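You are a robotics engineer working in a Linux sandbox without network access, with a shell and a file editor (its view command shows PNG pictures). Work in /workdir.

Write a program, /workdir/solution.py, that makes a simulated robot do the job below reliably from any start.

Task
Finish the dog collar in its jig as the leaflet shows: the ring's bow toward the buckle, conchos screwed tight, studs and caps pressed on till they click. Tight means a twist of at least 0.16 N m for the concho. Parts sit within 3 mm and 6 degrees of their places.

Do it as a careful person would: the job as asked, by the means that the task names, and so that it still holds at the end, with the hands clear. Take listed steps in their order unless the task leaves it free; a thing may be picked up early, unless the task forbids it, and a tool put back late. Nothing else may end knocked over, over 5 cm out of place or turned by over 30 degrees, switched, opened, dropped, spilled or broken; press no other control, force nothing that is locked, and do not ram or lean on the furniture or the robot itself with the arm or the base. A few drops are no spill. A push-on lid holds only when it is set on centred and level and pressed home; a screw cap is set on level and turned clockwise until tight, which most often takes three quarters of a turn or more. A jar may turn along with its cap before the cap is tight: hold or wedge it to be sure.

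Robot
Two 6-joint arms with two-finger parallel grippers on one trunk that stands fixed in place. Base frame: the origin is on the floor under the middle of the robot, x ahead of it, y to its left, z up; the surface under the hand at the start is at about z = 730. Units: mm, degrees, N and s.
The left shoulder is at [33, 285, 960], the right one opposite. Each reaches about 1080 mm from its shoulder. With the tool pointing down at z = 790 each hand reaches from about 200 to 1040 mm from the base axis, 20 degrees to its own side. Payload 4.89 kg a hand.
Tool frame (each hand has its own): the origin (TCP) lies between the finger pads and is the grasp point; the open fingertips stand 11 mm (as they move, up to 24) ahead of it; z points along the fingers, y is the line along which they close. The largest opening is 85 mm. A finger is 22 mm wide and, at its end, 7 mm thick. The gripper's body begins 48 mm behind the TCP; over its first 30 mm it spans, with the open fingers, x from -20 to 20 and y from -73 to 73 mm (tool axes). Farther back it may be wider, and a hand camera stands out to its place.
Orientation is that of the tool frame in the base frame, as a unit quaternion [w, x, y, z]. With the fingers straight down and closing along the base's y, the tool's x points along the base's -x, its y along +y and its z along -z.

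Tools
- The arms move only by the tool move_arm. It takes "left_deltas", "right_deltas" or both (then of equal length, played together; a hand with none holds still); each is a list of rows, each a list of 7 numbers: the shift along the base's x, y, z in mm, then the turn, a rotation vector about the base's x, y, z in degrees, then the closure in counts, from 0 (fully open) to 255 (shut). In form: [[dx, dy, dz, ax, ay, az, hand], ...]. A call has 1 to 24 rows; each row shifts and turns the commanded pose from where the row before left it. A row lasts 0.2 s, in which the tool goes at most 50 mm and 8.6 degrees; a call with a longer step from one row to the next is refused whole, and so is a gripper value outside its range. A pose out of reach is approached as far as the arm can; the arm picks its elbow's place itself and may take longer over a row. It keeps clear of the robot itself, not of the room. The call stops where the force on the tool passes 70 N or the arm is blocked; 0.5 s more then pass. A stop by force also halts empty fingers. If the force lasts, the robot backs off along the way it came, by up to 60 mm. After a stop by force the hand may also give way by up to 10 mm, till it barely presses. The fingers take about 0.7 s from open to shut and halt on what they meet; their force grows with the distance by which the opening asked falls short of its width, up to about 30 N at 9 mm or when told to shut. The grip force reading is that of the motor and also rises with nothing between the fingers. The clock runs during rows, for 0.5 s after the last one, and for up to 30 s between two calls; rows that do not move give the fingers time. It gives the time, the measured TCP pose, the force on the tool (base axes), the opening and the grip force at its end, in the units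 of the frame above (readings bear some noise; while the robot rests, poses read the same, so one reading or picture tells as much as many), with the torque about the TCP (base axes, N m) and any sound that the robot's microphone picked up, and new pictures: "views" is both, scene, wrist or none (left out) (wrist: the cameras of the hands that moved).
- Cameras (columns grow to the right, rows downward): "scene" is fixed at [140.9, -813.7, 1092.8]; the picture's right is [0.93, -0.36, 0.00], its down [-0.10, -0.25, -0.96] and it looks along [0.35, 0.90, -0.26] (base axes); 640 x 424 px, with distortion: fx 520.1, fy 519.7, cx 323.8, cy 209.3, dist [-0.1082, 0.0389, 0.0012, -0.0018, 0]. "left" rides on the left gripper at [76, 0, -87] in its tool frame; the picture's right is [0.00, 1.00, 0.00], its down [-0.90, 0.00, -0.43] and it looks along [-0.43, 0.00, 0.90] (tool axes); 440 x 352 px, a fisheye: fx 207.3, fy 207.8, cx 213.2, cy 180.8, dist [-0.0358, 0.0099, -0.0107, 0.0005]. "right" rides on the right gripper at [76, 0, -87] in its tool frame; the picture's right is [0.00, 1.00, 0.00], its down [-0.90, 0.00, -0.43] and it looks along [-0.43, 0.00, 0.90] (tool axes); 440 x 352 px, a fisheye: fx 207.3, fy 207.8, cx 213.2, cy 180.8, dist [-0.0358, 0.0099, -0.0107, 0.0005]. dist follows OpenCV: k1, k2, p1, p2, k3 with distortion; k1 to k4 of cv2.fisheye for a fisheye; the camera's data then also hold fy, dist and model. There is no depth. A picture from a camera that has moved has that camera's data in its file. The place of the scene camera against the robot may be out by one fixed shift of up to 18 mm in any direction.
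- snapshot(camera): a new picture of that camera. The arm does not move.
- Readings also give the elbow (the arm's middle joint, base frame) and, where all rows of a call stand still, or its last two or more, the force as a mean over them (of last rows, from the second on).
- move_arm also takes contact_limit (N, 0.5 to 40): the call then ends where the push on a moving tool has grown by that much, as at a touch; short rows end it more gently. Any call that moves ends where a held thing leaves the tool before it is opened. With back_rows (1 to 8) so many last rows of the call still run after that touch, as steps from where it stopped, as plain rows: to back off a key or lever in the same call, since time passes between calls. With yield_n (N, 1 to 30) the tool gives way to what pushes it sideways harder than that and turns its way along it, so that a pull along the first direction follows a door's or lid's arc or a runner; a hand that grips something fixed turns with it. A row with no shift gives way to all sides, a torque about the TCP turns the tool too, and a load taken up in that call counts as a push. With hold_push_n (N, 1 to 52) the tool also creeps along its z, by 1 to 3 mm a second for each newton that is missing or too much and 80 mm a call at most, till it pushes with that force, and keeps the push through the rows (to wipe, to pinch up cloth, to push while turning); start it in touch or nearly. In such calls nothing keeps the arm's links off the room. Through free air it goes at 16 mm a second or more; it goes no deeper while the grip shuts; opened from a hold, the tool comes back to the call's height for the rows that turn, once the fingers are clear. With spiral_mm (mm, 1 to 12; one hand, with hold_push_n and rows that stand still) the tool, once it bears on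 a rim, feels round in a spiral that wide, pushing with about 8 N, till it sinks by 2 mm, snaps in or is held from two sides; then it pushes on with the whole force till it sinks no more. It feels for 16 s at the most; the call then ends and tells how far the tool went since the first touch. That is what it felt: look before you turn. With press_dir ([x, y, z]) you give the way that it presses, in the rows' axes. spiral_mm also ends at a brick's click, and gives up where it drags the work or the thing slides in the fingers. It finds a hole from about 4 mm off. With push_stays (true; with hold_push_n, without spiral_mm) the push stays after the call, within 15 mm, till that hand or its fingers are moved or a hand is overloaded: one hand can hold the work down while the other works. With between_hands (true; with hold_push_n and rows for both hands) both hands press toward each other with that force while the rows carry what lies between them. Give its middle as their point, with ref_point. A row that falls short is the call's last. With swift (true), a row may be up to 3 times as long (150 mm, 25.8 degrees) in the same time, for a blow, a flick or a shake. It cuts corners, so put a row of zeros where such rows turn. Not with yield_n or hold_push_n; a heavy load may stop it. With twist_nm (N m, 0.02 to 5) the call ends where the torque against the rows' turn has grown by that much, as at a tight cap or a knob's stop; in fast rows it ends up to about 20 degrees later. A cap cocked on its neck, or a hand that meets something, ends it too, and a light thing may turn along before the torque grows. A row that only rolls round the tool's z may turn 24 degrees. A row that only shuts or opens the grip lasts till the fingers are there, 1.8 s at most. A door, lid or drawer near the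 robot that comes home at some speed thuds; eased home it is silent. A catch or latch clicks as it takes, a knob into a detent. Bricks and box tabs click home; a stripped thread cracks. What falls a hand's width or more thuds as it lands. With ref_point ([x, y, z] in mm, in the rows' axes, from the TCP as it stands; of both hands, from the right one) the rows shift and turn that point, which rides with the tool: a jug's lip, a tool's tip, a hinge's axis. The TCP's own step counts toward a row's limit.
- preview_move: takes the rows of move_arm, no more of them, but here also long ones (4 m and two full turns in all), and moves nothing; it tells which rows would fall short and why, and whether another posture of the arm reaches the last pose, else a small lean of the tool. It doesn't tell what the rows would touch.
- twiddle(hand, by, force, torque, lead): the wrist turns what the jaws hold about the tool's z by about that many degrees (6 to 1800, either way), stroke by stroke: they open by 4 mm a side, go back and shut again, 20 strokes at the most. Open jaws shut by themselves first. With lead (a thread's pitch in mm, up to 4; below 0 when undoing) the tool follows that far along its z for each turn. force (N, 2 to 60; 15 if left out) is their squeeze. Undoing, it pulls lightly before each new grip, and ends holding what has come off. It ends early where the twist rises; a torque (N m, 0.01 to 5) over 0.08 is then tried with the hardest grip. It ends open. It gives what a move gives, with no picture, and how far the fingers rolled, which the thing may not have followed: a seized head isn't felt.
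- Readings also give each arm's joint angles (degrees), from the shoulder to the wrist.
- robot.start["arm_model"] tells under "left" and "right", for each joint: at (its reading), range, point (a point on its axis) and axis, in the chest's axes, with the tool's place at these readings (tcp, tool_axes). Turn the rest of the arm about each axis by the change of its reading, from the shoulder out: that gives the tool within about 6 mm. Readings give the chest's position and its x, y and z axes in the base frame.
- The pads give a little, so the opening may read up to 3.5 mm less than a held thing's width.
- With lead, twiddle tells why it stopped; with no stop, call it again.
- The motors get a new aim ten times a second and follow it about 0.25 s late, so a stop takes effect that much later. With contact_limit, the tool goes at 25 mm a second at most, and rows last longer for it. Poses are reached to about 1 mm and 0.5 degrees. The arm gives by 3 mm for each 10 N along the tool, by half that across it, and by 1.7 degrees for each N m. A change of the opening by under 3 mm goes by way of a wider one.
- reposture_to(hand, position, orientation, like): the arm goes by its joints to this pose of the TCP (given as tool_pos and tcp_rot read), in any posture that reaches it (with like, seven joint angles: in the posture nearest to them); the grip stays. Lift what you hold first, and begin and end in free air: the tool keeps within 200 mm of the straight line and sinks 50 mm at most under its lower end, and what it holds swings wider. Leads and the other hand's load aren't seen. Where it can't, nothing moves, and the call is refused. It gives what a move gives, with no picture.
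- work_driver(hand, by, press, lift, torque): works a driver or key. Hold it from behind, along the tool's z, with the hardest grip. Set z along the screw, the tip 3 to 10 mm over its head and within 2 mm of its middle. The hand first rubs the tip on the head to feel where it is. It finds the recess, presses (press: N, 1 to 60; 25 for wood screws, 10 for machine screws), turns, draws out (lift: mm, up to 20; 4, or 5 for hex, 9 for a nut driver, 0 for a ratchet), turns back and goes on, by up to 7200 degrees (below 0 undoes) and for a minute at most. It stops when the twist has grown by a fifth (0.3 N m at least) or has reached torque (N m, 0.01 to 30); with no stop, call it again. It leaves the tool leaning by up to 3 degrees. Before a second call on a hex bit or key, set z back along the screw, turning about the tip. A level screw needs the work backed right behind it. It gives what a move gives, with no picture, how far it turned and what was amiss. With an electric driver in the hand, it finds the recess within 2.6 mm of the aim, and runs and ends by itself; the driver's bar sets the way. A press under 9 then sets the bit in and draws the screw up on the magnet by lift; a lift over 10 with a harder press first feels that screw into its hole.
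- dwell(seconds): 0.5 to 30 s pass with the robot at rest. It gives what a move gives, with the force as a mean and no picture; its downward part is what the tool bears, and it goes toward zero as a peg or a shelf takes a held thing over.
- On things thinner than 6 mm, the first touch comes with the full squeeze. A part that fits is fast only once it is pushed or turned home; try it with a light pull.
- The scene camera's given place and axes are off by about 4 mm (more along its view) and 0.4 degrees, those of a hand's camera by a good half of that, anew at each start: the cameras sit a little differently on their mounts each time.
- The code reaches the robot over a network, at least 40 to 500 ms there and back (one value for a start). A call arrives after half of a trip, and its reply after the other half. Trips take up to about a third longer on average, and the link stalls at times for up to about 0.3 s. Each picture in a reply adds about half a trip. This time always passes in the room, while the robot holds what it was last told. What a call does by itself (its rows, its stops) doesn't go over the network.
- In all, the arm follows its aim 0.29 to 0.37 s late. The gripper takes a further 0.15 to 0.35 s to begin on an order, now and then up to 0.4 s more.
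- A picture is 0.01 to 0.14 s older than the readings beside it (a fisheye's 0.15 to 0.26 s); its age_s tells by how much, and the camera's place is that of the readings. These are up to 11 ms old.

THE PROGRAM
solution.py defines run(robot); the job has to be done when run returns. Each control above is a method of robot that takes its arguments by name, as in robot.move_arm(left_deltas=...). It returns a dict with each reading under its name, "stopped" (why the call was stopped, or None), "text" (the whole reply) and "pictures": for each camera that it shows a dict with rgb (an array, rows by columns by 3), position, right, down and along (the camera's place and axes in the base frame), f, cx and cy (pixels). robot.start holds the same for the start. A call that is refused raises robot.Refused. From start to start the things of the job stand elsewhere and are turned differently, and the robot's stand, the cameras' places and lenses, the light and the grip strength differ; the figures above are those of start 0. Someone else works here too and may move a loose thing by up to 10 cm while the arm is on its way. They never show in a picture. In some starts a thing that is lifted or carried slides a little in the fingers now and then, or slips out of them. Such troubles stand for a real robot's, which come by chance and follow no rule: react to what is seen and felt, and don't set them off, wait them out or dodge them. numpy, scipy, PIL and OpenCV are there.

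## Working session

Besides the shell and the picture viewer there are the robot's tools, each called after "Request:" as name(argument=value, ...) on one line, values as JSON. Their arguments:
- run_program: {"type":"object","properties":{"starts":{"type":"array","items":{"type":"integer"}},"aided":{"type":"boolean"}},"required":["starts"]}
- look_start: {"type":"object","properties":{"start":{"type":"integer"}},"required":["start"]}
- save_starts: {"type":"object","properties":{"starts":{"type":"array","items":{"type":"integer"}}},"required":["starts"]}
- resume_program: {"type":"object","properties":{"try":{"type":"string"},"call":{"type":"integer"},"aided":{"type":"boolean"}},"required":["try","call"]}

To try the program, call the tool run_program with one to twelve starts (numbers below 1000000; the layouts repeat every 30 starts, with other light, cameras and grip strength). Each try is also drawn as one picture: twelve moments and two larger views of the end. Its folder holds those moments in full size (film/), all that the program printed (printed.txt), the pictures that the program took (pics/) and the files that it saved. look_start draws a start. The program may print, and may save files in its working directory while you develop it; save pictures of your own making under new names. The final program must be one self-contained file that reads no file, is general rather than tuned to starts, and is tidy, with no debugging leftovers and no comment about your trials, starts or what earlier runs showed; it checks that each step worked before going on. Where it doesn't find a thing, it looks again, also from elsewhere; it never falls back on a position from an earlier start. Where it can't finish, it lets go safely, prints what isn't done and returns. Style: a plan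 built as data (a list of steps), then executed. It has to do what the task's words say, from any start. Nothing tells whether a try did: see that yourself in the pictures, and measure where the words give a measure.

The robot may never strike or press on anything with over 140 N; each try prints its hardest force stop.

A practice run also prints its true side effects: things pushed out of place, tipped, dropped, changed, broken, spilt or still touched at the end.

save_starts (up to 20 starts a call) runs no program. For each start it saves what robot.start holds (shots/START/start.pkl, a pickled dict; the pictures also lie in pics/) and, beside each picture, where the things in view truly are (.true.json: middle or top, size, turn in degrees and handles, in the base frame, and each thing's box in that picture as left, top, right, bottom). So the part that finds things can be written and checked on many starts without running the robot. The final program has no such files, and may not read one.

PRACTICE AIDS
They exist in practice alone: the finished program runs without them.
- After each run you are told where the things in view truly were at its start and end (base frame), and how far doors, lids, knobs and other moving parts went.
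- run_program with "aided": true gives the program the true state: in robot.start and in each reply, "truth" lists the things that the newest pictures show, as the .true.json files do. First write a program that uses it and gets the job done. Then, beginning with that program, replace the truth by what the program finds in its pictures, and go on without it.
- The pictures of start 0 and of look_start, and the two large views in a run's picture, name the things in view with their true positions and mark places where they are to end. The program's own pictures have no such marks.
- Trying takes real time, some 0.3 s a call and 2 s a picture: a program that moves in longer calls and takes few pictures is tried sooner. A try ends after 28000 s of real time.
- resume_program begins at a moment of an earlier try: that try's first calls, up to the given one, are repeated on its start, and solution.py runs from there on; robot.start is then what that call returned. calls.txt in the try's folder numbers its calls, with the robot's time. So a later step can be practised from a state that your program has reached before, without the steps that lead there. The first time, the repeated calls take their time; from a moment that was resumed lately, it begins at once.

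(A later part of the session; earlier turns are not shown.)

```bash
cd /workdir; cat solution.py | sed -n 1,450p
```

```text
"""Finish the dog collar in its jig.

PLAN lists the leaflet's steps. Each part and each post is found with a hand's camera from right above, the
part is lowered over its post by feel, and the step is checked by sight, by the click or by the twist.
"""
from contextlib import suppress
from dataclasses import dataclass, replace

import cv2
import numpy as np
from scipy.ndimage import gaussian_filter1d, map_coordinates, maximum_filter1d, minimum_filter1d
from scipy.optimize import least_squares, linear_sum_assignment
from scipy.spatial.transform import Rotation

MAT_TOP = 745.0
MAT_SIZE = np.array([700.0, 300.0])

# ---------------------------------------------------------------- geometry

DOWN = np.diag([-1.0, 1.0, -1.0])


def unit(angle):
    return np.array([np.cos(np.radians(angle)), np.sin(np.radians(angle))])


def wrap(angle, period=360.0):
    return (angle + period / 2) % period - period / 2


def blur(image, sigma):
    return cv2.GaussianBlur(image, (0, 0), sigma)


def span(low, high, step):
    return np.arange(low, high + step / 2, step)


def tool_axes(yaw, lean=(0, 0)):
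    """Fingers down and turned by yaw about the vertical; the hand leans sideways, and away from its camera."""
    return Rotation.from_euler('xyz', [*lean, yaw], degrees=True).as_matrix() @ DOWN


@dataclass
class Pose:
    """A level frame: its origin and the heading of its first axis."""
    x: float
    y: float
    z: float
    heading: float = 0.0

    @property
    def xy(self):
        return np.array([self.x, self.y])

    def at(self, along=0.0, across=0.0, up=0.0):
        along, across, up = np.broadcast_arrays(along, across, up)
        c, s = unit(self.heading)
        return np.stack([self.x + c * along - s * across, self.y + s * along + c * across, self.z + up], -1)

    def local(self, points):
        c, s = unit(self.heading)
        dx, dy = points[..., 0] - self.x, points[..., 1] - self.y
        return c * dx + s * dy, c * dy - s * dx

    def moved(self, along=0.0, across=0.0, up=0.0, turn=0.0):
        return Pose(*self.at(along, across, up), self.heading + turn)


class View:
    """A picture of a hand's fisheye camera; mount is the camera's error (shift, turn) in its own axes.

    Colours are log ratios to green, counted from the mat's colour, so that light and cast drop out.
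    """

    def __init__(self, picture, mount=np.zeros(6)):
        self.picture = picture
        log = np.log(np.asarray(picture['rgb'], np.float32) + 6)
        self.light = log[..., 1]
        red, blue = log[..., 0] - self.light, log[..., 2] - self.light
        self.lit = (blur(log.max(-1), 1) > np.log(36)).astype(np.float32)
        green = (blur(red + blue, 1.5) < -0.2) & (blur(red, 1.5) < -0.1) & (self.light > np.log(45))
        tint = [np.median(c[green]) for c in (red, blue)] if green.sum() > 500 else [-0.27, -0.1]
        self.red, self.blue = red - np.float32(tint[0]), blue - np.float32(tint[1])
        self.mat = (np.hypot(blur(self.red, 1), blur(self.blue, 1)) < 0.1) * self.lit
        u, _, vt = np.linalg.svd(np.column_stack([picture['right'], picture['down'], picture['along']]))
        self.given_axes = u @ vt
        self.focal = np.array([picture['f'], picture['fy']])
        self.centre = np.array([picture['cx'], picture['cy']])
        rows, columns = np.indices(self.light.shape)
        below_tips = rows - picture['cy'] - 12
        self.fingers = (below_tips > 0) & (np.abs(columns - picture['cx']) < 55 + 1.3 * below_tips)
        self.set_mount(mount)

    def set_mount(self, mount):
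        self.position = np.asarray(self.picture['position']) + self.given_axes @ mount[:3]
        self.axes = self.given_axes @ Rotation.from_rotvec(mount[3:6], degrees=True).as_matrix()

    def _bend(self, angle):
        k, a2 = self.picture['dist'], angle * angle
        return 1 + a2 * (k[0] + a2 * (k[1] + a2 * (k[2] + a2 * k[3])))

    def project(self, points):
        p = (np.asarray(points) - self.position) @ self.axes
        radius = np.hypot(p[..., 0], p[..., 1]) + 1e-9
        angle = np.minimum(np.arctan2(radius, p[..., 2]), 1.4)
        return self.centre + self.focal * p[..., :2] * (angle * self._bend(angle) / radius)[..., None]

    def on_level(self, pixels, z):
        d = (np.asarray(pixels) - self.centre) / self.focal
        bent = np.hypot(d[..., 0], d[..., 1]) + 1e-9
        angle = bent
        for _ in range(6):
            angle = bent / self._bend(angle)
        rays = np.concatenate([d * (np.sin(angle) / bent)[..., None], np.cos(angle)[..., None]], -1) @ self.axes.T
        return self.position + rays * ((z - self.position[2]) / rays[..., 2])[..., None]

    def sample(self, image, points):
        pixels = self.project(points)
        return map_coordinates(image, [pixels[..., 1], pixels[..., 0]], order=1, cval=0.0)

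    def from_above(self, image, pose, along, across):
        """The image laid out on the level of pose: one row for each across, one column for each along."""
        pixels = self.project(pose.at(along[None, :], across[:, None])).astype(np.float32)
        return cv2.remap(image, pixels[..., 0], pixels[..., 1], cv2.INTER_LINEAR)


# ---------------------------------------------------------------- the kit
# Shapes are distances from a part's edge (below 0 inside), with the first axis toward the buckle.


def disc(radius):
    return lambda along, across: np.hypot(along, across) - radius


def keeper_shape(along, across):
    return np.hypot(np.maximum(np.abs(along) - 15.0, 0), across) - 10.0


def ring_shape(along, across):
    """The origin is the middle of the bar."""
    to_bow = np.abs(np.hypot(np.maximum(along - 16.3, 0), across) - 15.7)
    to_bar = np.hypot(along, np.maximum(np.abs(across) - 15.7, 0))
    return np.where(along > 0, np.minimum(to_bow, to_bar), to_bar) - 2.2


def side_shape(kind):
    """A stud, cap or concho that lies on its side, with its top along the first axis."""
    rays = unit(np.arange(0, 360, 10))
    radius, half = kind.width / 2, kind.height / 2
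    corners = np.array([[-half, radius], [kind.edge - half, radius], [half, kind.crown]])
    reach = (corners @ [rays[0], np.abs(rays[1])]).max(0)
    return lambda along, across: (np.stack([along, across], -1) @ rays - reach).max(-1)


@dataclass(frozen=True)
class Kind:
    name: str
    shape: object
    period: int        # the least turn that leaves it looking the same; 0 for a round one
    colours: tuple     # that of its top comes first
    edge: float        # its visible edge over its underside
    height: float
    width: float       # between the fingers
    middle: float = 0  # along it, from its origin
    crown: float = 0   # the radius of its top, for those that may fall over


# Red, blue, and how far from each a thing of that colour may look.
STEEL, RED = (0.29, 0.06, 0.24, 0.2), (0.97, 0.08, 0.5, 0.22)
BRASS, TURQUOISE = (0.5, -0.6, 0.36, 0.36), (-0.48, 0.15, 0.45, 0.45)
WARM_STEEL = (0.42, -0.06, 0.16, 0.14)  # where it mirrors the jig
RING = Kind('ring', ring_shape, 360, (STEEL,), edge=2.2, height=4.4, width=35.8, middle=14.0)
KEEPER = Kind('keeper', keeper_shape, 180, (RED,), edge=3.0, height=8.0, width=20.0)
CAP = Kind('rivet cap', disc(6.0), 0, (BRASS,), edge=5.0, height=7.8, width=12.0, crown=3.5)
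ROSETTE = Kind('rosette', disc(17.0), 0, (RED,), edge=3.0, height=3.0, width=34.0)
CONCHO = Kind('concho', disc(13.0), 0, (STEEL, WARM_STEEL), edge=7.0, height=10.7, width=26.0, crown=3.0)
CONE = Kind('cone', disc(6.5), 0, (STEEL, WARM_STEEL), edge=5.0, height=12.9, width=13.0, crown=1.0)
STONE = Kind('stone', disc(6.0), 0, (TURQUOISE, STEEL, WARM_STEEL), edge=5.5, height=11.0, width=14.0, crown=3.0)
POST = Kind('post', disc(1.9), 0, (STEEL,), edge=0.0, height=0.0, width=3.8)

PEDESTAL = 8.0         # over the mat
STRAP_TOP = 16.8       # over the mat
SEAM = 16.5            # from the strap's centre line
POSTS = {225.5: 7.5, 194.5: 7.5, 100: 8.5, 0: 8.5, -100: 8.5,  # place along the strap: height over it
         **{place: 4.2 for place in (164, 136, 64, 36, -36, -64, -136, -164)}}
JIG_SIZE = (628.0, 65.0)

# ---------------------------------------------------------------- the mat, and the cameras' mounts

GRID_PITCH = 25.0


def largest_box(mask, pose, along, across):
    """The rectangle round the largest patch of a mask: its pose (long side first), length and width."""
    contours = cv2.findContours(mask.astype(np.uint8), cv2.RETR_EXTERNAL, cv2.CHAIN_APPROX_SIMPLE)[0]
    if not contours:
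        return None, 0.0, 0.0
    (column, row), size, turn = cv2.minAreaRect(max(contours, key=cv2.contourArea))
    step = along[1] - along[0]
    turn = wrap(turn + (0 if size[0] > size[1] else 90), 180)
    return pose.moved(along[0] + column * step, across[0] + row * step, turn=turn), max(size) * step, min(size) * step


def find_mat(view, top):
    """The mat's rough pose, from a picture of the whole bench."""
    level, along, across = Pose(450, 0, top, 90), span(-700, 700, 2), span(-450, 350, 2)
    mask = (view.from_above(view.mat, level, along, across) > 0.5).astype(np.uint8)
    mask = cv2.morphologyEx(mask, cv2.MORPH_OPEN, np.ones((3, 3)))
    mat, length, width = largest_box(cv2.morphologyEx(mask, cv2.MORPH_CLOSE, np.ones((15, 15))), level, along, across)
    return mat if abs(length - MAT_SIZE[0]) < 40 and abs(width - MAT_SIZE[1]) < 30 else None


def grid_marks(view, mat):
    """Points on the mat's grid lines, as rows of pixel column, pixel row and the axis that the line crosses."""
    ridge = view.light - blur(view.light, 2.5)
    clear = cv2.erode(view.mat, np.ones((5, 5)))
    marks = []
    for axis in (0, 1):
        frame = mat.moved(turn=90 * axis)
        middle = frame.local(view.position)
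        half = MAT_SIZE / 2 - 18 if axis == 0 else MAT_SIZE[::-1] / 2 - 18
        along, across = (span(max(-h, m - 170), min(h, m + 170), step) for h, m, step in zip(half, middle, (0.25, 1.0)))
        if min(len(along), len(across)) < 20:
            continue
        strips = len(across) // 20
        flat = [view.from_above(image, frame, along, across[:strips * 20]).reshape(strips, 20, -1) for image in (ridge, clear)]
        profile, seen = gaussian_filter1d(flat[0].mean(1), 1.5), flat[1].min(1) > 0.9
        peak = (profile == maximum_filter1d(profile, 81)) & (profile > 0.008) & (minimum_filter1d(seen, 13, mode='constant') > 0)
        for strip, k in zip(*np.nonzero(peak)):
            before, top, after = profile[strip, k - 1:k + 2]
            place = along[k] + 0.125 * (before - after) / (before - 2 * top + after - 1e-9)
            marks.append([*view.project(frame.at(place, across[strip * 20] + 9.5)), axis])
    return np.array(marks).reshape(-1, 3)


def calibrate(views, mat):
    """The mount under which the grid looks the same in all the views, the mat's height, and the scatter left."""
    marks = [grid_marks(view, mat) for view in views]
    if min(map(len, marks)) < 20:
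        return None, None, np.inf
    axis = np.concatenate(marks)[:, 2].astype(int)

    def places(x):
        grid = Pose(mat.x, mat.y, x[6], x[7])
        for view in views:
            view.set_mount(x[:6])
        along, across = grid.local(np.concatenate([v.on_level(m[:, :2], grid.z) for v, m in zip(views, marks)]))
        return np.where(axis == 0, along, across)

    def misfit(x):
        return np.append(wrap(places(x) - x[8:10][axis], GRID_PITCH), [*x[:3] / 30, *x[3:6] / 3])

    def scatter(x):
        found = places(x)
        return np.append(found - (np.bincount(line, weight * found) / np.bincount(line, weight))[line], [*x[:3] / 30, *x[3:6] / 3])

    x = np.array([0, 0, 0, 0, 0, 0, mat.z, mat.heading, 0, 0])
    phase = np.exp(2j * np.pi * places(x) / GRID_PITCH)
    x[8:10] = [np.angle(phase[axis == a].sum()) * GRID_PITCH / (2 * np.pi) for a in (0, 1)]
    for scale in (3.0, 1.0):
        x = least_squares(misfit, x, loss='cauchy', f_scale=scale, xtol=1e-4).x
    line = np.unique(2 * np.round((places(x) - x[8:10][axis]) / GRID_PITCH) + axis, return_inverse=True)[1]
    error, x = misfit(x)[:-6], x[:8]
    for scale in (1.0, 0.4, 0.3):
        weight = 1 / (1 + (error / scale) ** 2) ** 2
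        x = least_squares(lambda x: scatter(x) * np.append(np.sqrt(weight), np.ones(6)), x).x
        error = scatter(x)[:-6]
    return x[:6], x[6], float(np.median(np.abs(error)))

# ---------------------------------------------------------------- finding parts


@dataclass
class Sighting:
    kind: Kind
    pose: Pose         # of its underside
    score: float

    @property
    def middle(self):
        return self.pose.at(self.kind.middle)[:2]

    def discs(self, radius):
        """Rows of x, y and radius that cover it."""
        return [[*self.pose.at(self.kind.middle + along)[:2], radius] for along in ((-15, 0, 15) if self.kind.period else (0,))]


def likeness(view, colours):
    off = np.min([np.hypot((blur(view.red, 0.6) - red) / red_reach, (blur(view.blue, 0.6) - blue) / blue_reach)
                  for red, blue, red_reach, blue_reach in colours], 0)
    return np.clip(2 - 2 * off, 0, 1) * view.lit * ~view.fingers


def match(view, kind, area, half_length, half_width, least=0.4, fallen=False):
    """Parts of one kind, upright or fallen over, on the level of area and within it: best first, to about a millimetre."""
    if fallen:
        colours, looks = kind.colours, [(disc(kind.width / 2), 0)] + [(side_shape(kind), turn) for turn in range(0, 360, 20)]
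    else:
        colours, looks = kind.colours[:1], [(kind.shape, turn) for turn in range(0, kind.period or 1, 6)]
    reach = 40 if kind.period else int(kind.width / 2) + 8
    along, across = span(-half_length - reach, half_length + reach, 1), span(-half_width - reach, half_width + reach, 1)
    image = view.from_above(likeness(view, colours), area.moved(up=kind.edge), along, across)
    cells = np.stack(np.meshgrid(span(-reach, reach, 1), span(-reach, reach, 1)), -1)
    scores = []
    for shape, turn in looks:
        distance = shape(*Pose(0, 0, 0, turn).local(cells))
        inside, around = distance < -0.5, (distance > 2.5) & (distance < 6)
        kernel = inside / inside.sum() - 2 * around / around.sum()
        scores.append(cv2.matchTemplate(image, kernel.astype(np.float32), cv2.TM_CCORR))
    best, look = np.max(scores, 0), np.argmax(scores, 0)
    peaks = zip(*np.nonzero((best == cv2.dilate(best, np.ones((2 * int(kind.width * 0.4) + 1,) * 2))) & (best > least)))
    found = [Sighting(kind, area.moved(j - half_length, i - half_width, turn=looks[look[i, j]][1]), best[i, j]) for i, j in peaks]
    return apart(found)


def apart(sightings):
    """The best sighting of each thing, best first."""
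    kept = []
    for new in sorted(sightings, key=lambda s: -s.score):
        if all(np.linalg.norm(old.middle - new.middle) > (old.kind.width + new.kind.width) / 2 - 2 for old in kept):
            kept.append(new)
    return kept


def outline(shape, middle):
    """Points round a shape's outer edge and the normals there."""
    rays = unit(np.arange(0, 360, 6.0) + 3).T
    middle = np.array([middle, 0.0])
    radii = span(0, 30, 0.05)
    inside = shape(*np.moveaxis(middle + rays[:, None] * radii[:, None], -1, 0)) < 0
    points = middle + rays * (inside * radii).max(1)[:, None]
    normals = np.stack([shape(*(points + d).T) - shape(*(points - d).T) for d in 0.1 * np.eye(2)], -1)
    return points, normals / np.linalg.norm(normals, axis=1)[:, None]


def fit_edge(view, kind, pose, reach=2.0):
    """Lay a shape on the nearest colour edges. Gives its pose, or None where the edges don't bear it out."""
    points, normals = outline(kind.shape, kind.middle)
    offsets = span(-reach, reach, 0.1)
    lever = (points[:, 0] * normals[:, 1] - points[:, 1] * normals[:, 0]) * np.radians(1) * bool(kind.period)
    effect = np.column_stack([normals, lever, np.ones(len(points))])
    for _ in range(3):
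        lines = pose.at(*np.moveaxis(points[:, None] + normals[:, None] * offsets[:, None], -1, 0))
        slope = np.hypot(*(gaussian_filter1d(view.sample(c, lines), 4, order=1, mode='nearest') for c in (view.red, view.blue)))
        edges = offsets[slope.argmax(1)]
        fit = least_squares(lambda x: np.append(effect @ x - edges, 0.01 * x), np.zeros(4), loss='cauchy', f_scale=0.3)
        pose = pose.moved(fit.x[0], fit.x[1], turn=fit.x[2])
    return pose if np.mean(np.abs(fit.fun[:-4]) < 0.5) > 0.55 and abs(fit.x[3]) < 1.3 else None


def pinpoint(view, sighting):
    """The exact pose of a part that lies right under the camera."""
    kind = sighting.kind
    pose = fit_edge(view, kind, sighting.pose.moved(up=kind.edge))
    return pose and pose.moved(up=-kind.edge)


def best_outline(view, colours, shape, pose, turns=(0,)):
    """The best score of a shape's outline within 4 mm of a pose, and the pose that has it."""
    window = span(-20, 20, 0.5)
    image = view.from_above(likeness(view, colours), pose, window, window)
    fits = []
    for turn in turns:
        distance = shape(*Pose(0, 0, 0, turn).local(np.stack(np.meshgrid(window[8:-8], window[8:-8]), -1)))
        inside, around = (np.maximum(sign * distance, 0) * np.exp(-(distance / 1.2) ** 2) for sign in (-1, 1))
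        kernel = inside / inside.sum() - around / around.sum()
        _, score, _, (column, row) = cv2.minMaxLoc(cv2.matchTemplate(image, kernel.astype(np.float32), cv2.TM_CCORR))
        fits.append((score, pose.moved(column / 2 - 4, row / 2 - 4, turn=turn)))
    return max(fits, key=lambda fit: fit[0])


def find_hole(view, pose, reach):
    """The darkest small spot near a pose: how dark it is, and its pose."""
    window = span(-10, 10, 0.5)
    bright = view.from_above(blur(view.light + view.blue, 0.5), pose, window, window)
    pits = blur(cv2.morphologyEx(bright, cv2.MORPH_BLACKHAT, cv2.getStructuringElement(cv2.MORPH_ELLIPSE, (13, 13))), 2)
    _, depth, _, where = cv2.minMaxLoc(pits * (np.hypot(*np.meshgrid(window, window)) < reach))
    return depth, pose.moved(*window[list(where)])


def how_it_lies(view, part):
    """A part's rough tilt (None if it is no such part) and the pose of its middle, heading the way that its top points."""
    kind, level = part.kind, part.pose.moved(up=6)
    upright, _ = best_outline(view, kind.colours[:1], kind.shape, level)
    round_score, middle = best_outline(view, kind.colours, disc(kind.width / 2), level)
    side_score, side = best_outline(view, kind.colours, side_shape(kind), level, range(0, 360, 10))
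    hole_reach, hole_depth = (4.6, 0.27) if kind in (CONE, STONE) else (1.7, 0.45)  # studs also rest aslant
    depth, hole = find_hole(view, middle, hole_reach)
    if max(upright, round_score, side_score) < 0.3:
        return None, middle
    if side_score > max(upright, round_score, 0.37) + 0.08:
        return 90, side
    if upright > 0.45 and (kind is STONE or depth < hole_depth * upright):
        return 0, middle
    dx, dy = middle.xy - hole.xy
    return 180 if np.hypot(dx, dy) < 1.7 else 135, replace(middle, heading=np.degrees(np.arctan2(dy, dx)))

# ---------------------------------------------------------------- finding the strap


def find_strap(view, mat):
    """The rough pose of the strap's top at its middle post, heading for the buckle, from a picture of the bench."""
    level = mat.moved(up=STRAP_TOP)
    along, across = (span(-half, half, 2) for half in MAT_SIZE / 2)
    red, blue = (view.from_above(c, level, along, across) for c in (view.red, view.blue))
    tan = cv2.morphologyEx(((red > 0.35) & (blue < -0.08)).astype(np.uint8), cv2.MORPH_CLOSE, np.ones((5, 5)))
    jig, length, width = largest_box(cv2.morphologyEx(tan, cv2.MORPH_OPEN, np.ones((5, 5))), level, along, across)
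    if abs(length - JIG_SIZE[0]) > 25 or abs(width - JIG_SIZE[1]) > 20:
        return None
    steel = [view.from_above(view.blue, jig.moved(turn=turn), span(265, 305, 1), span(-22, 22, 1)).mean() for turn in (0, 180)]
    return jig.moved(turn=180 * np.argmax(steel)).moved(-3.5)


def fit_strap(view, strap, place, posts):
    """The strap's exact pose at a place along it, by its seams and by those bare posts that are named."""
    pale = blur(view.red, 3) - blur(view.red, 0.6)
    spot = strap.moved(place)
    stretch = span(max(-55, -260 - place), min(55, 250 - place), 1)[:, None]
    shifts, turns = np.meshgrid(span(-14, 14, 0.25), span(-5, 5, 0.2))
    across = (shifts[..., None] + np.tan(np.radians(turns))[..., None] * stretch.T)[..., None] + [-SEAM, SEAM]
    seams = view.sample(pale, spot.at(stretch, across)).mean(2).min(2)
    best = np.unravel_index(seams.argmax(), seams.shape)
    spot = spot.moved(across=shifts[best], turn=turns[best])
    slides = span(-13, 13, 0.25)
    dots = np.min([view.sample(pale, spot.at(p - place + slides, 0, POSTS[p] - 1)) for p in posts], 0)
    if seams.max() < 0.025 or dots.max() < 0.05:
        return None
    spot = spot.moved(slides[dots.argmax()])
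    tops = [fit_edge(view, POST, spot.moved(p - place, up=POSTS[p] - 1), reach=1.4) for p in posts]
    if not all(tops):
        return None
    errors = [np.subtract(spot.local(top.xy), [p - place, 0]) for p, top in zip(posts, tops)]
    return spot.moved(*np.mean(errors, 0)).moved(-place)

# ---------------------------------------------------------------- arms

CAMERA_OUT = 76.0
TRAVEL = 70.0          # the TCP over the mat, between places and for close looks

# The wrist has two postures: the plain one reaches far, the flipped one reaches close to the arm's base.
# Each of these is for the left arm, by posture: plain, then flipped.
REACH = ((298, 870), (195, 590))
JOINTS = ([10, -5, 0, 112, 107, 90, -80], [-25, 10, 0, 115, -56, -90, 65])
FLIP_STANDS = (((440, 200, 1020), (380, 440, 920)), ((400, 120, 1040), (320, 400, 900)), ((440, 400, 920), (440, 400, 920)))


class Trouble(Exception):
    """A step did not work out."""
```

```bash
cd /workdir; cat solution.py | sed -n 450,900p
```

```text
def fingertip_reach(opening):
    """How far the fingertips stand ahead of the TCP."""
    return np.sqrt(57.5 ** 2 - (opening / 2 - 5.7) ** 2) - 33.17


def closure(opening):
    return float(np.interp(opening, [0, 8.1, 18, 28, 38.6, 48.8, 58.7, 72, 85], [255, 230, 200, 170, 140, 110, 80, 40, 0]))


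class Hand:
    """One arm. Moves are queued as rows, which are steps from the commanded pose, so it keeps track of that."""

    def __init__(self, robot, name):
        self.robot, self.name = robot, name
        self.side = 1 if name == 'left' else -1
        self.reply = robot.start
        self.mount, self.calibrated = np.zeros(6), False
        self.camera = np.array([CAMERA_OUT, 0, 0])
        self.flipped = False
        self.grip = closure(self.opening)
        self.holding = None
        self.touched = False
        self.heard = ''
        self.yaw = 0.0
        self.rows = []
        self._aim_at_reading()
        self.yaw_at_reading = self.yaw

    # readings

    def read(self, what):
        return self.reply[f'{self.name}_{what}']

    @property
    def position(self):
        return np.array(self.read('tool_pos'), float)

    @property
    def axes(self):
        w, x, y, z = self.read('tcp_rot')
        return Rotation.from_quat([x, y, z, w]).as_matrix()

    @property
    def opening(self):
        return self.read('gripper_width')

    @property
    def force(self):
        return np.array(self.reply.get(f'{self.name}_mean force', self.read('ft_force')), float)

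    @property
    def twist(self):
        """The torque against a clockwise turn."""
        return self.read('torque')[2]

    @property
    def wrist_turn(self):
        """The last joint, counted the same way round as the yaw."""
        return self.side * self.read('joint angles')[6]

    def point(self, in_tool):
        return self.position + self.axes @ in_tool

    def _aim_at_reading(self):
        self.aim, self.aim_axes = self.position, self.axes
        *lean, yaw = Rotation.from_matrix(self.axes @ DOWN).as_euler('xyz', degrees=True)
        self.yaw += wrap(yaw - self.yaw)
        self.lean = 5 * np.round(np.divide(lean, 5))
        self.readings = 1

    # queueing

    def _row(self, position, axes):
        turn = Rotation.from_matrix(axes @ self.aim_axes.T).as_rotvec(degrees=True)
        self.rows.append([*map(float, position - self.aim), *map(float, turn), self.grip])
        self.aim, self.aim_axes = position, axes

    def to(self, xy=None, z=None, yaw=None, lean=None, step=None):
        """A straight move: in even rows of the length step, or else eased, as the arm then ends nearer its aim."""
        start, yaw0, lean0 = self.aim, self.yaw, self.lean
        shift = np.array([*(start[:2] if xy is None else xy[:2]), start[2] if z is None else z]) - start
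        self.yaw, self.lean = yaw0 if yaw is None else yaw, lean0 if lean is None else np.array(lean)
        askew = Rotation.from_matrix(self.aim_axes @ tool_axes(yaw0, lean0).T).as_rotvec()
        angle = abs(self.yaw - yaw0) + np.linalg.norm(self.lean - lean0) + np.degrees(np.linalg.norm(askew))
        length = np.linalg.norm(shift)
        count = int(np.ceil(max(1, angle / 8.4, length / step if step else max(length / 25.5, np.sqrt(length / 2.2)))))
        for k in np.arange(1, count + 1) / count:
            gone = k if step else k ** 3 * (10 - 15 * k + 6 * k * k)
            axes = tool_axes(yaw0 + k * (self.yaw - yaw0), lean0 + k * (self.lean - lean0))
            self._row(start + gone * shift, Rotation.from_rotvec(askew * (1 - k)).as_matrix() @ axes)
        return self

    def lead(self, in_tool, point, yaw, lean=(0, 0)):
        """A straight move that brings this point of the tool to a point of the room."""
        end = point - tool_axes(yaw, lean) @ in_tool
        return self.to(end, end[2], yaw, lean)

    def roll(self, by, step=23.5):
        """A turn about the tool's own axis, anticlockwise as seen from above."""
        count = int(np.ceil(abs(by) / step))
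        for _ in range(count):
            self._row(self.aim, self.aim_axes @ Rotation.from_euler('z', -by / count, degrees=True).as_matrix())
        self.yaw += by
        return self

    def wait(self, rows=1):
        for _ in range(rows):
            self._row(self.aim, self.aim_axes)
        return self

    def jaws(self, opening):
        """The opening for the rows queued from here on."""
        self.grip = closure(opening)
        return self

    def let_go(self):
        self.holding = None
        return self.jaws(self.opening + 9).wait()

    def drop_rows(self):
        if self.rows:
            self.rows, self.yaw = [], self.yaw_at_reading
            self._aim_at_reading()

    def rise(self, z):
        return self.to(z=z) if self.aim[2] < z - 3 else self

    def within_range(self, yaw):
        """That yaw, give or take whole turns, which leaves the last joint farthest from its stops."""
        turn = self.wrist_turn + self.yaw - self.yaw_at_reading
        return self.yaw + wrap(turn + yaw - self.yaw) - turn

    # acting

    def go(self, **options):
        """Play the queued rows, the last call with these options. Tells whether one of the options stopped it."""
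        rows, self.rows = self.rows, []
        while rows:
            first = len(rows) - 24 if 24 < len(rows) <= 48 else 24
            batch, rows = rows[:first], rows[first:]
            self.reply = self.robot.move_arm(**{f'{self.name}_deltas': batch}, **({} if rows else options))
            self.heard += self.reply.get('heard') or ''
            if self.reply['stopped']:
                break
        stopped = self.reply['stopped']
        touched = bool(stopped) and 'changed by' in stopped
        strayed = not stopped and np.linalg.norm(self.position - self.aim) > 5 + np.linalg.norm(self.force)
        askew = np.degrees(Rotation.from_matrix(self.axes @ self.aim_axes.T).magnitude())
        if touched:
            self.aim = np.array([*self.aim[:2], self.position[2] - self.force[2] / 2.7])
        elif stopped or strayed or askew > 1.8:
            self._aim_at_reading()
        elif np.linalg.norm(self.force) < 1.5:
            self.readings = min(self.readings + 1, 10)
            self.aim = self.aim + (self.position - self.aim) / self.readings
        self.yaw_at_reading = self.yaw
        if self.holding and self.opening < self.holding.opening - 4:
            name, self.holding = self.holding.kind.name, None
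            raise Trouble(f'the {name} slipped out of the fingers')
        if strayed or stopped and (rows or not touched and 'torque grew' not in stopped):
            raise Trouble(f'the {self.name} arm did not get there: {stopped or "out of reach"}')
        return bool(stopped)

    def feel_down(self, in_tool, height, force, step=1.2):
        """Straight down until this point of the tool is at a height or meets a force; gives the height it got to."""
        if self.rows:
            self.wait().go()
        self.touched = self.to(z=height - (self.aim_axes @ in_tool)[2], step=step).wait().go(contact_limit=force)
        return self.point(in_tool)[2]

    def look(self):
        """Play the queued rows and take a picture once the hand is at rest."""
        self.wait(2).go(views='wrist')
        picture = self.reply['pictures'].get(self.name) or self.robot.snapshot(camera=self.name)['pictures'][self.name]
        view = View(picture, self.mount)
        self.camera = self.axes.T @ (view.position - self.position)
        return view

    def settle(self, in_tool, goal, within):
        """Play the queued rows, then nudge the hand until this point of the tool is at a goal: x, y and perhaps z."""
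        if self.rows:
            self.wait().go()
        for _ in range(3):
            miss = np.append(goal - self.point(in_tool)[:len(goal)], 0)[:3]
            if np.hypot(*miss[:2]) < within and abs(miss[2]) < 0.8:
                break
            aim = self.aim + 0.7 * miss
            self.to(aim, aim[2]).wait().go()

    # postures

    def reaches(self, xy, flipped):
        own, other = (np.linalg.norm(xy - [60, 420 * side]) for side in (self.side, -self.side))
        return REACH[flipped][0] < own < REACH[flipped][1] and other > 315

    def yaw_across(self, heading):
        """The yaw at which the fingers close across a heading, with the camera toward the hand's own side."""
        return -90 * self.side + wrap(heading + 90 * self.side, 180)

    def look_yaws(self, xy, heading, flipped):
        """The yaws, best first, at which the camera can be brought right over a spot."""
        yaws = self.yaw_across(heading) + np.array([0, 180, 90 * self.side])
        return [yaw for yaw in yaws if self.reaches(xy + CAMERA_OUT * unit(yaw), flipped)]

    def wrists_for(self, xy, heading):
        """The postures in which the hand can both look down at a spot and work on it."""
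        return [flipped for flipped in (False, True) if self.reaches(xy, flipped) and self.look_yaws(xy, heading, flipped)]

    def set_wrist(self, flipped):
        for stands in FLIP_STANDS:
            if flipped == self.flipped:
                return
            start, end = (np.multiply(stands[posture], [1.0, self.side, 1.0]) for posture in (self.flipped, flipped))
            yaw = self.within_range(-90 * self.side)
            self.to(start, start[2], yaw).go()
            x, y, z, w = map(float, Rotation.from_matrix(tool_axes(yaw)).as_quat())
            try:
                self.reply = self.robot.reposture_to(hand=self.name, position=end.tolist(), orientation=[w, x, y, z],
                                                     like=JOINTS[flipped])
            except self.robot.Refused:
                continue
            self.flipped = self.read('joint angles')[5] < 0
            self._aim_at_reading()
            self.yaw_at_reading = self.yaw
        if flipped != self.flipped:
            raise Trouble(f'the {self.name} wrist could not be turned over')

    def park(self):
        self.set_wrist(False)
        self.to([450, 480 * self.side], 1100).go()

# ---------------------------------------------------------------- the plan


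@dataclass(frozen=True)
class Step:
    kind: Kind
    place: float       # along the strap, from its middle post toward the buckle
    posts: tuple       # the posts that show the place
    seat: float        # the part's underside over the strap, when it is home
    finish: str        # the method of Job that completes the step and checks it
    tips: float        # the fingertips over the part's underside
    shift: float = 0   # the fingers' middle from the part's origin, toward the buckle

    @property
    def is_laid(self):
        """Whether the part just lies there, with no click or thread to hold it."""
        return self.kind in (RING, KEEPER, ROSETTE)

    def __str__(self):
        return f'{self.kind.name} at {self.place:+g} mm'


RIVETS = (225.5, 194.5)
PLAN = [
    Step(RING, 210, RIVETS, 0.0, 'true_ring', tips=-2.0, shift=10),
    Step(KEEPER, 210, RIVETS, 0.0, 'check_laid', tips=3.5),
    Step(CAP, 225.5, (225.5,), 2.6, 'press_home', tips=1.3, shift=3.5),
    Step(CAP, 194.5, (194.5,), 2.6, 'press_home', tips=1.3, shift=-3.5),
    *[Step(ROSETTE, place, (place,), 0.0, 'check_laid', tips=-2.0) for place in (100, 0, -100)],
    *[Step(CONCHO, place, (place,), 3.0, 'screw_tight', tips=1.0) for place in (100, 0, -100)],
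    *[Step(CONE, place, (place,), 0.0, 'press_home', tips=1.4) for place in (164, 36, -36, -164)],
    *[Step(STONE, place, (place,), 0.0, 'press_home', tips=1.4) for place in (136, 64, -64, -136)],
]

# ---------------------------------------------------------------- doing it

ATTEMPTS = 7
HANDLINGS = 9
CARRY = 35.0                    # a carried part's underside over the mat
SEATED, TIGHT, FIRM = 0.15, 0.19, 0.30   # N m; the task asks for 0.16
SURVEY_STANDS = ([(15, 150), (15, -150)], [(70, 170), (70, 0), (70, -170)])


@dataclass
class Hold:
    kind: Kind
    opening: float
    origin: np.ndarray  # its origin in the tool's frame
    turn: float = 0     # its heading less the hand's yaw


def fingertips(opening):
    return np.array([0, 0, fingertip_reach(opening)])


def clearance(pose, half_length, half_width, discs):
    """How far the nearest of the discs is from a rectangle round pose."""
    along, across = pose.local(discs[:, :2])
    gaps = np.hypot(np.maximum(np.abs(along) - half_length, 0), np.maximum(np.abs(across) - half_width, 0))
    return (gaps - discs[:, 2]).min()


class Job:
    def __init__(self, robot):
        self.hands = [Hand(robot, 'left'), Hand(robot, 'right')]
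        self.hand = self.hands[0]
        self.mat_top = MAT_TOP
        self.mat = self.strap = None
        self.loose, self.pedestals, self.doubted = [], [], []
        self.done = []

    # getting to know the bench

    def set_up(self):
        self.hands[1].to(z=1100).park()
        self.hand.to(z=1100)
        overview = self.overview()
        self.mat_top, views = self.calibrate()
        overview.set_mount(self.hand.mount)
        if not self.find_work(overview):
            self.overview()
        self.loose = self.parts_in(views[:2])
        self.pedestals = [replace(part) for part in self.loose if part.score > 0.68 and not self.on_jig(part.middle)]

    def overview(self):
        hand = self.hand
        for xy in ((420, 0), (470, 120), (470, -120), (520, 0)):
            view = hand.to(xy, 1050, hand.within_range(0)).look()
            if self.find_work(view):
                return view
        raise Trouble('the mat with the jig is not in sight')

    def find_work(self, view):
        mat = find_mat(view, self.mat_top)
        strap = mat and find_strap(view, mat)
        if strap:
            self.mat, self.strap = mat, strap
        return bool(strap)

    def calibrate(self):
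        """Find how the camera sits on the hand from views of the mat's grid; gives the mat's height and the views."""
        hand, side, views = self.hand, self.hand.side, []
        stands = [(15, 150, 115, 0, 0), (15, -150, 115, 0, 0), (-40, 30, 90, 90, 0),
                  (-40, -60, 90, -90, 25), (-40, -60, 90, -90, -25), (-40, 0, TRAVEL, -90, 0)]
        for aside in (0, 40):
            for x, y, up, yaw, lean in stands:
                if abs(side * yaw - hand.yaw) > 60:
                    hand.to().roll(side * yaw - hand.yaw)
                views.append(hand.to(self.mat.xy + [x, side * (y + aside)], self.mat.z + up, side * yaw, (side * lean, 0)).look())
            mount, top, scatter = calibrate(views, self.mat)
            if scatter < 0.3:
                hand.mount, hand.calibrated = mount, True
                for view in views:
                    view.set_mount(mount)
                return top, views
        raise Trouble(f'the {hand.name} camera could not be set up on the grid')

    def on_jig(self, xy):
        along, across = self.strap.local(xy)
        return abs(along) < JIG_SIZE[0] / 2 + 4 and abs(across) < JIG_SIZE[1] / 2

    def is_fitted(self, part):
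        """Whether this is the buckle, or all or a piece of something that is in its place."""
        if STEEL in part.kind.colours and self.on_jig(part.middle) and self.strap.local(part.middle)[0] > 255:
            return True
        return any(np.linalg.norm(part.middle - self.strap.at(step.place + step.kind.middle)[:2]) < step.kind.width / 2 + 6
                   for step in self.done if step.kind.colours[0] in part.kind.colours)

    def is_pedestal(self, seen):
        return any(np.linalg.norm(seen.middle - old.middle) < 5 for old in self.pedestals)

    def parts_in(self, views, dropped=None):
        """The loose parts in some views, best first; those of the kind that was dropped may have fallen over."""
        found = []
        searches = [(kind, False) for kind in dict.fromkeys(step.kind for step in PLAN if step not in self.done)]
        if dropped and dropped.crown:
            searches.append((dropped, True))
        for view in views:
            area = self.mat.moved(np.clip(self.mat.local(view.position)[0], -170, 170), up=PEDESTAL)
            for kind, fallen in searches:
                for part in match(view, kind, area, 195, 160, least=0.45, fallen=fallen):
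                    raised = view.on_level(view.project(part.pose.at(up=kind.edge)), self.strap.z + kind.edge)
                    if self.on_jig(raised):
                        part.pose = Pose(*raised[:2], self.strap.z, part.pose.heading)
                    at_edge = np.any(np.abs(self.mat.local(part.middle)) > MAT_SIZE / 2 - 18)
                    part.score -= 0.15 * (2 * fallen + at_edge + sum(np.linalg.norm(part.middle - xy) < 10 for xy in self.doubted))
                    if not self.is_fitted(part) and not (fallen and self.is_pedestal(part)):
                        found.append(part)
        return apart(found)

    def survey(self, kind, attempt, close_view):
        """Look the whole mat over again, from other stands each time."""
        hand = self.hand
        hand.set_wrist(False)
        if attempt > 1:
            self.overview()
        stands = SURVEY_STANDS[(attempt - 1) % 2]
        views = [hand.to(self.mat.xy + [x, y * hand.side], self.mat.z + 115, hand.within_range(0)).look() for x, y in stands]
        untouched = [part for part in self.loose if self.pedestal_of(part)]
        self.loose = apart(self.parts_in(views + [close_view], kind) + untouched)

    def obstacles(self, part=None):
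        """Discs that cover what the fingers must keep off: on the jig if the part lies there, or else on the mat."""
        discs = [disc for other in self.loose for disc in other.discs(other.kind.width / 2)]
        if part and self.on_jig(part.middle):
            discs += [[*self.strap.at(place)[:2], 2] for place in POSTS]
            discs += [[*self.strap.at(step.place)[:2], step.kind.width / 2] for step in self.done if step.kind.height > 5]
        else:
            others = [old for old in self.pedestals if not part or old is not self.pedestal_of(part)]
            discs += [disc for old in others for disc in old.discs(min(old.kind.width / 2 - 1, 10))]
            discs += [[*self.strap.at(along, across)[:2], 10] for along in span(-308, 308, 8) for across in (-23, 23)]
        return np.array(discs)

    def pedestal_of(self, part):
        """The pedestal that a part still stands on, if any."""
        return next((old for old in self.pedestals if old.kind is part.kind and np.linalg.norm(part.middle - old.middle) < 4), None)

    def forget(self, part):
        self.loose = [other for other in self.loose if other is not part]

    def free_spot(self, yaw, half_length, half_width, off_strap, stretch):
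        """The freest spot nearby on the near side of the jig, for a hand that must reach these distances along its yaw."""
        hand, discs = self.hand, self.obstacles()
        spots = [replace(self.mat.moved(along, across), heading=yaw) for along in span(-310, 310, 5) for across in span(-120, 120, 5)]
        spots = [spot for spot in spots if spot.x < self.strap.x and abs(self.strap.local(spot.xy)[1]) > off_strap
                 and all(hand.reaches(spot.at(along)[:2], flipped) for along in stretch for flipped in {False, hand.flipped})]
        if not spots:
            raise Trouble(f'the {hand.name} hand has nowhere to put anything down')

        def worth(spot):
            return min(clearance(spot, half_length, half_width, discs), 12) - np.linalg.norm(spot.xy - hand.aim[:2]) / 200

        return max(spots, key=worth)

    # who does what

    def effort(self, hand, flipped):
        return 3 * (hand is not self.hand) + (flipped != hand.flipped)

    def ways(self, part, step):
        """Each way of taking a part: its cost, the hand, the wrist's posture, and whether that reaches the place too."""
        target = self.strap.at(step.place)[:2]
        for hand in self.hands:
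            for flipped in hand.wrists_for(part.middle, self.strap.heading):
                direct = flipped in hand.wrists_for(target, self.strap.heading)
                yield self.effort(hand, flipped) + 20 * (not direct) + np.sum((part.middle - target) ** 2) / 1e6, hand, flipped, direct

    def choose(self, step):
        """The part for this step and the way to bring it, such that the later ones of its kind go well too."""
        steps = [step] + [s for s in PLAN if s.kind is step.kind and s is not step and s not in self.done]
        parts = [part for part in self.loose if part.kind is step.kind][:len(steps)]
        parts = [part for part in parts if self.on_jig(part.middle)][:1] or parts
        if not parts:
            raise Trouble(f'no loose {step.kind.name} is in sight')
        best = [[min(self.ways(part, s), key=lambda way: way[0], default=(1e3,)) for part in parts] for s in steps[:len(parts)]]
        index = linear_sum_assignment([[way[0] for way in row] for row in best])[1][0]
        if len(best[0][index]) == 1:
            raise Trouble(f'the {step.kind.name} is out of reach')
```

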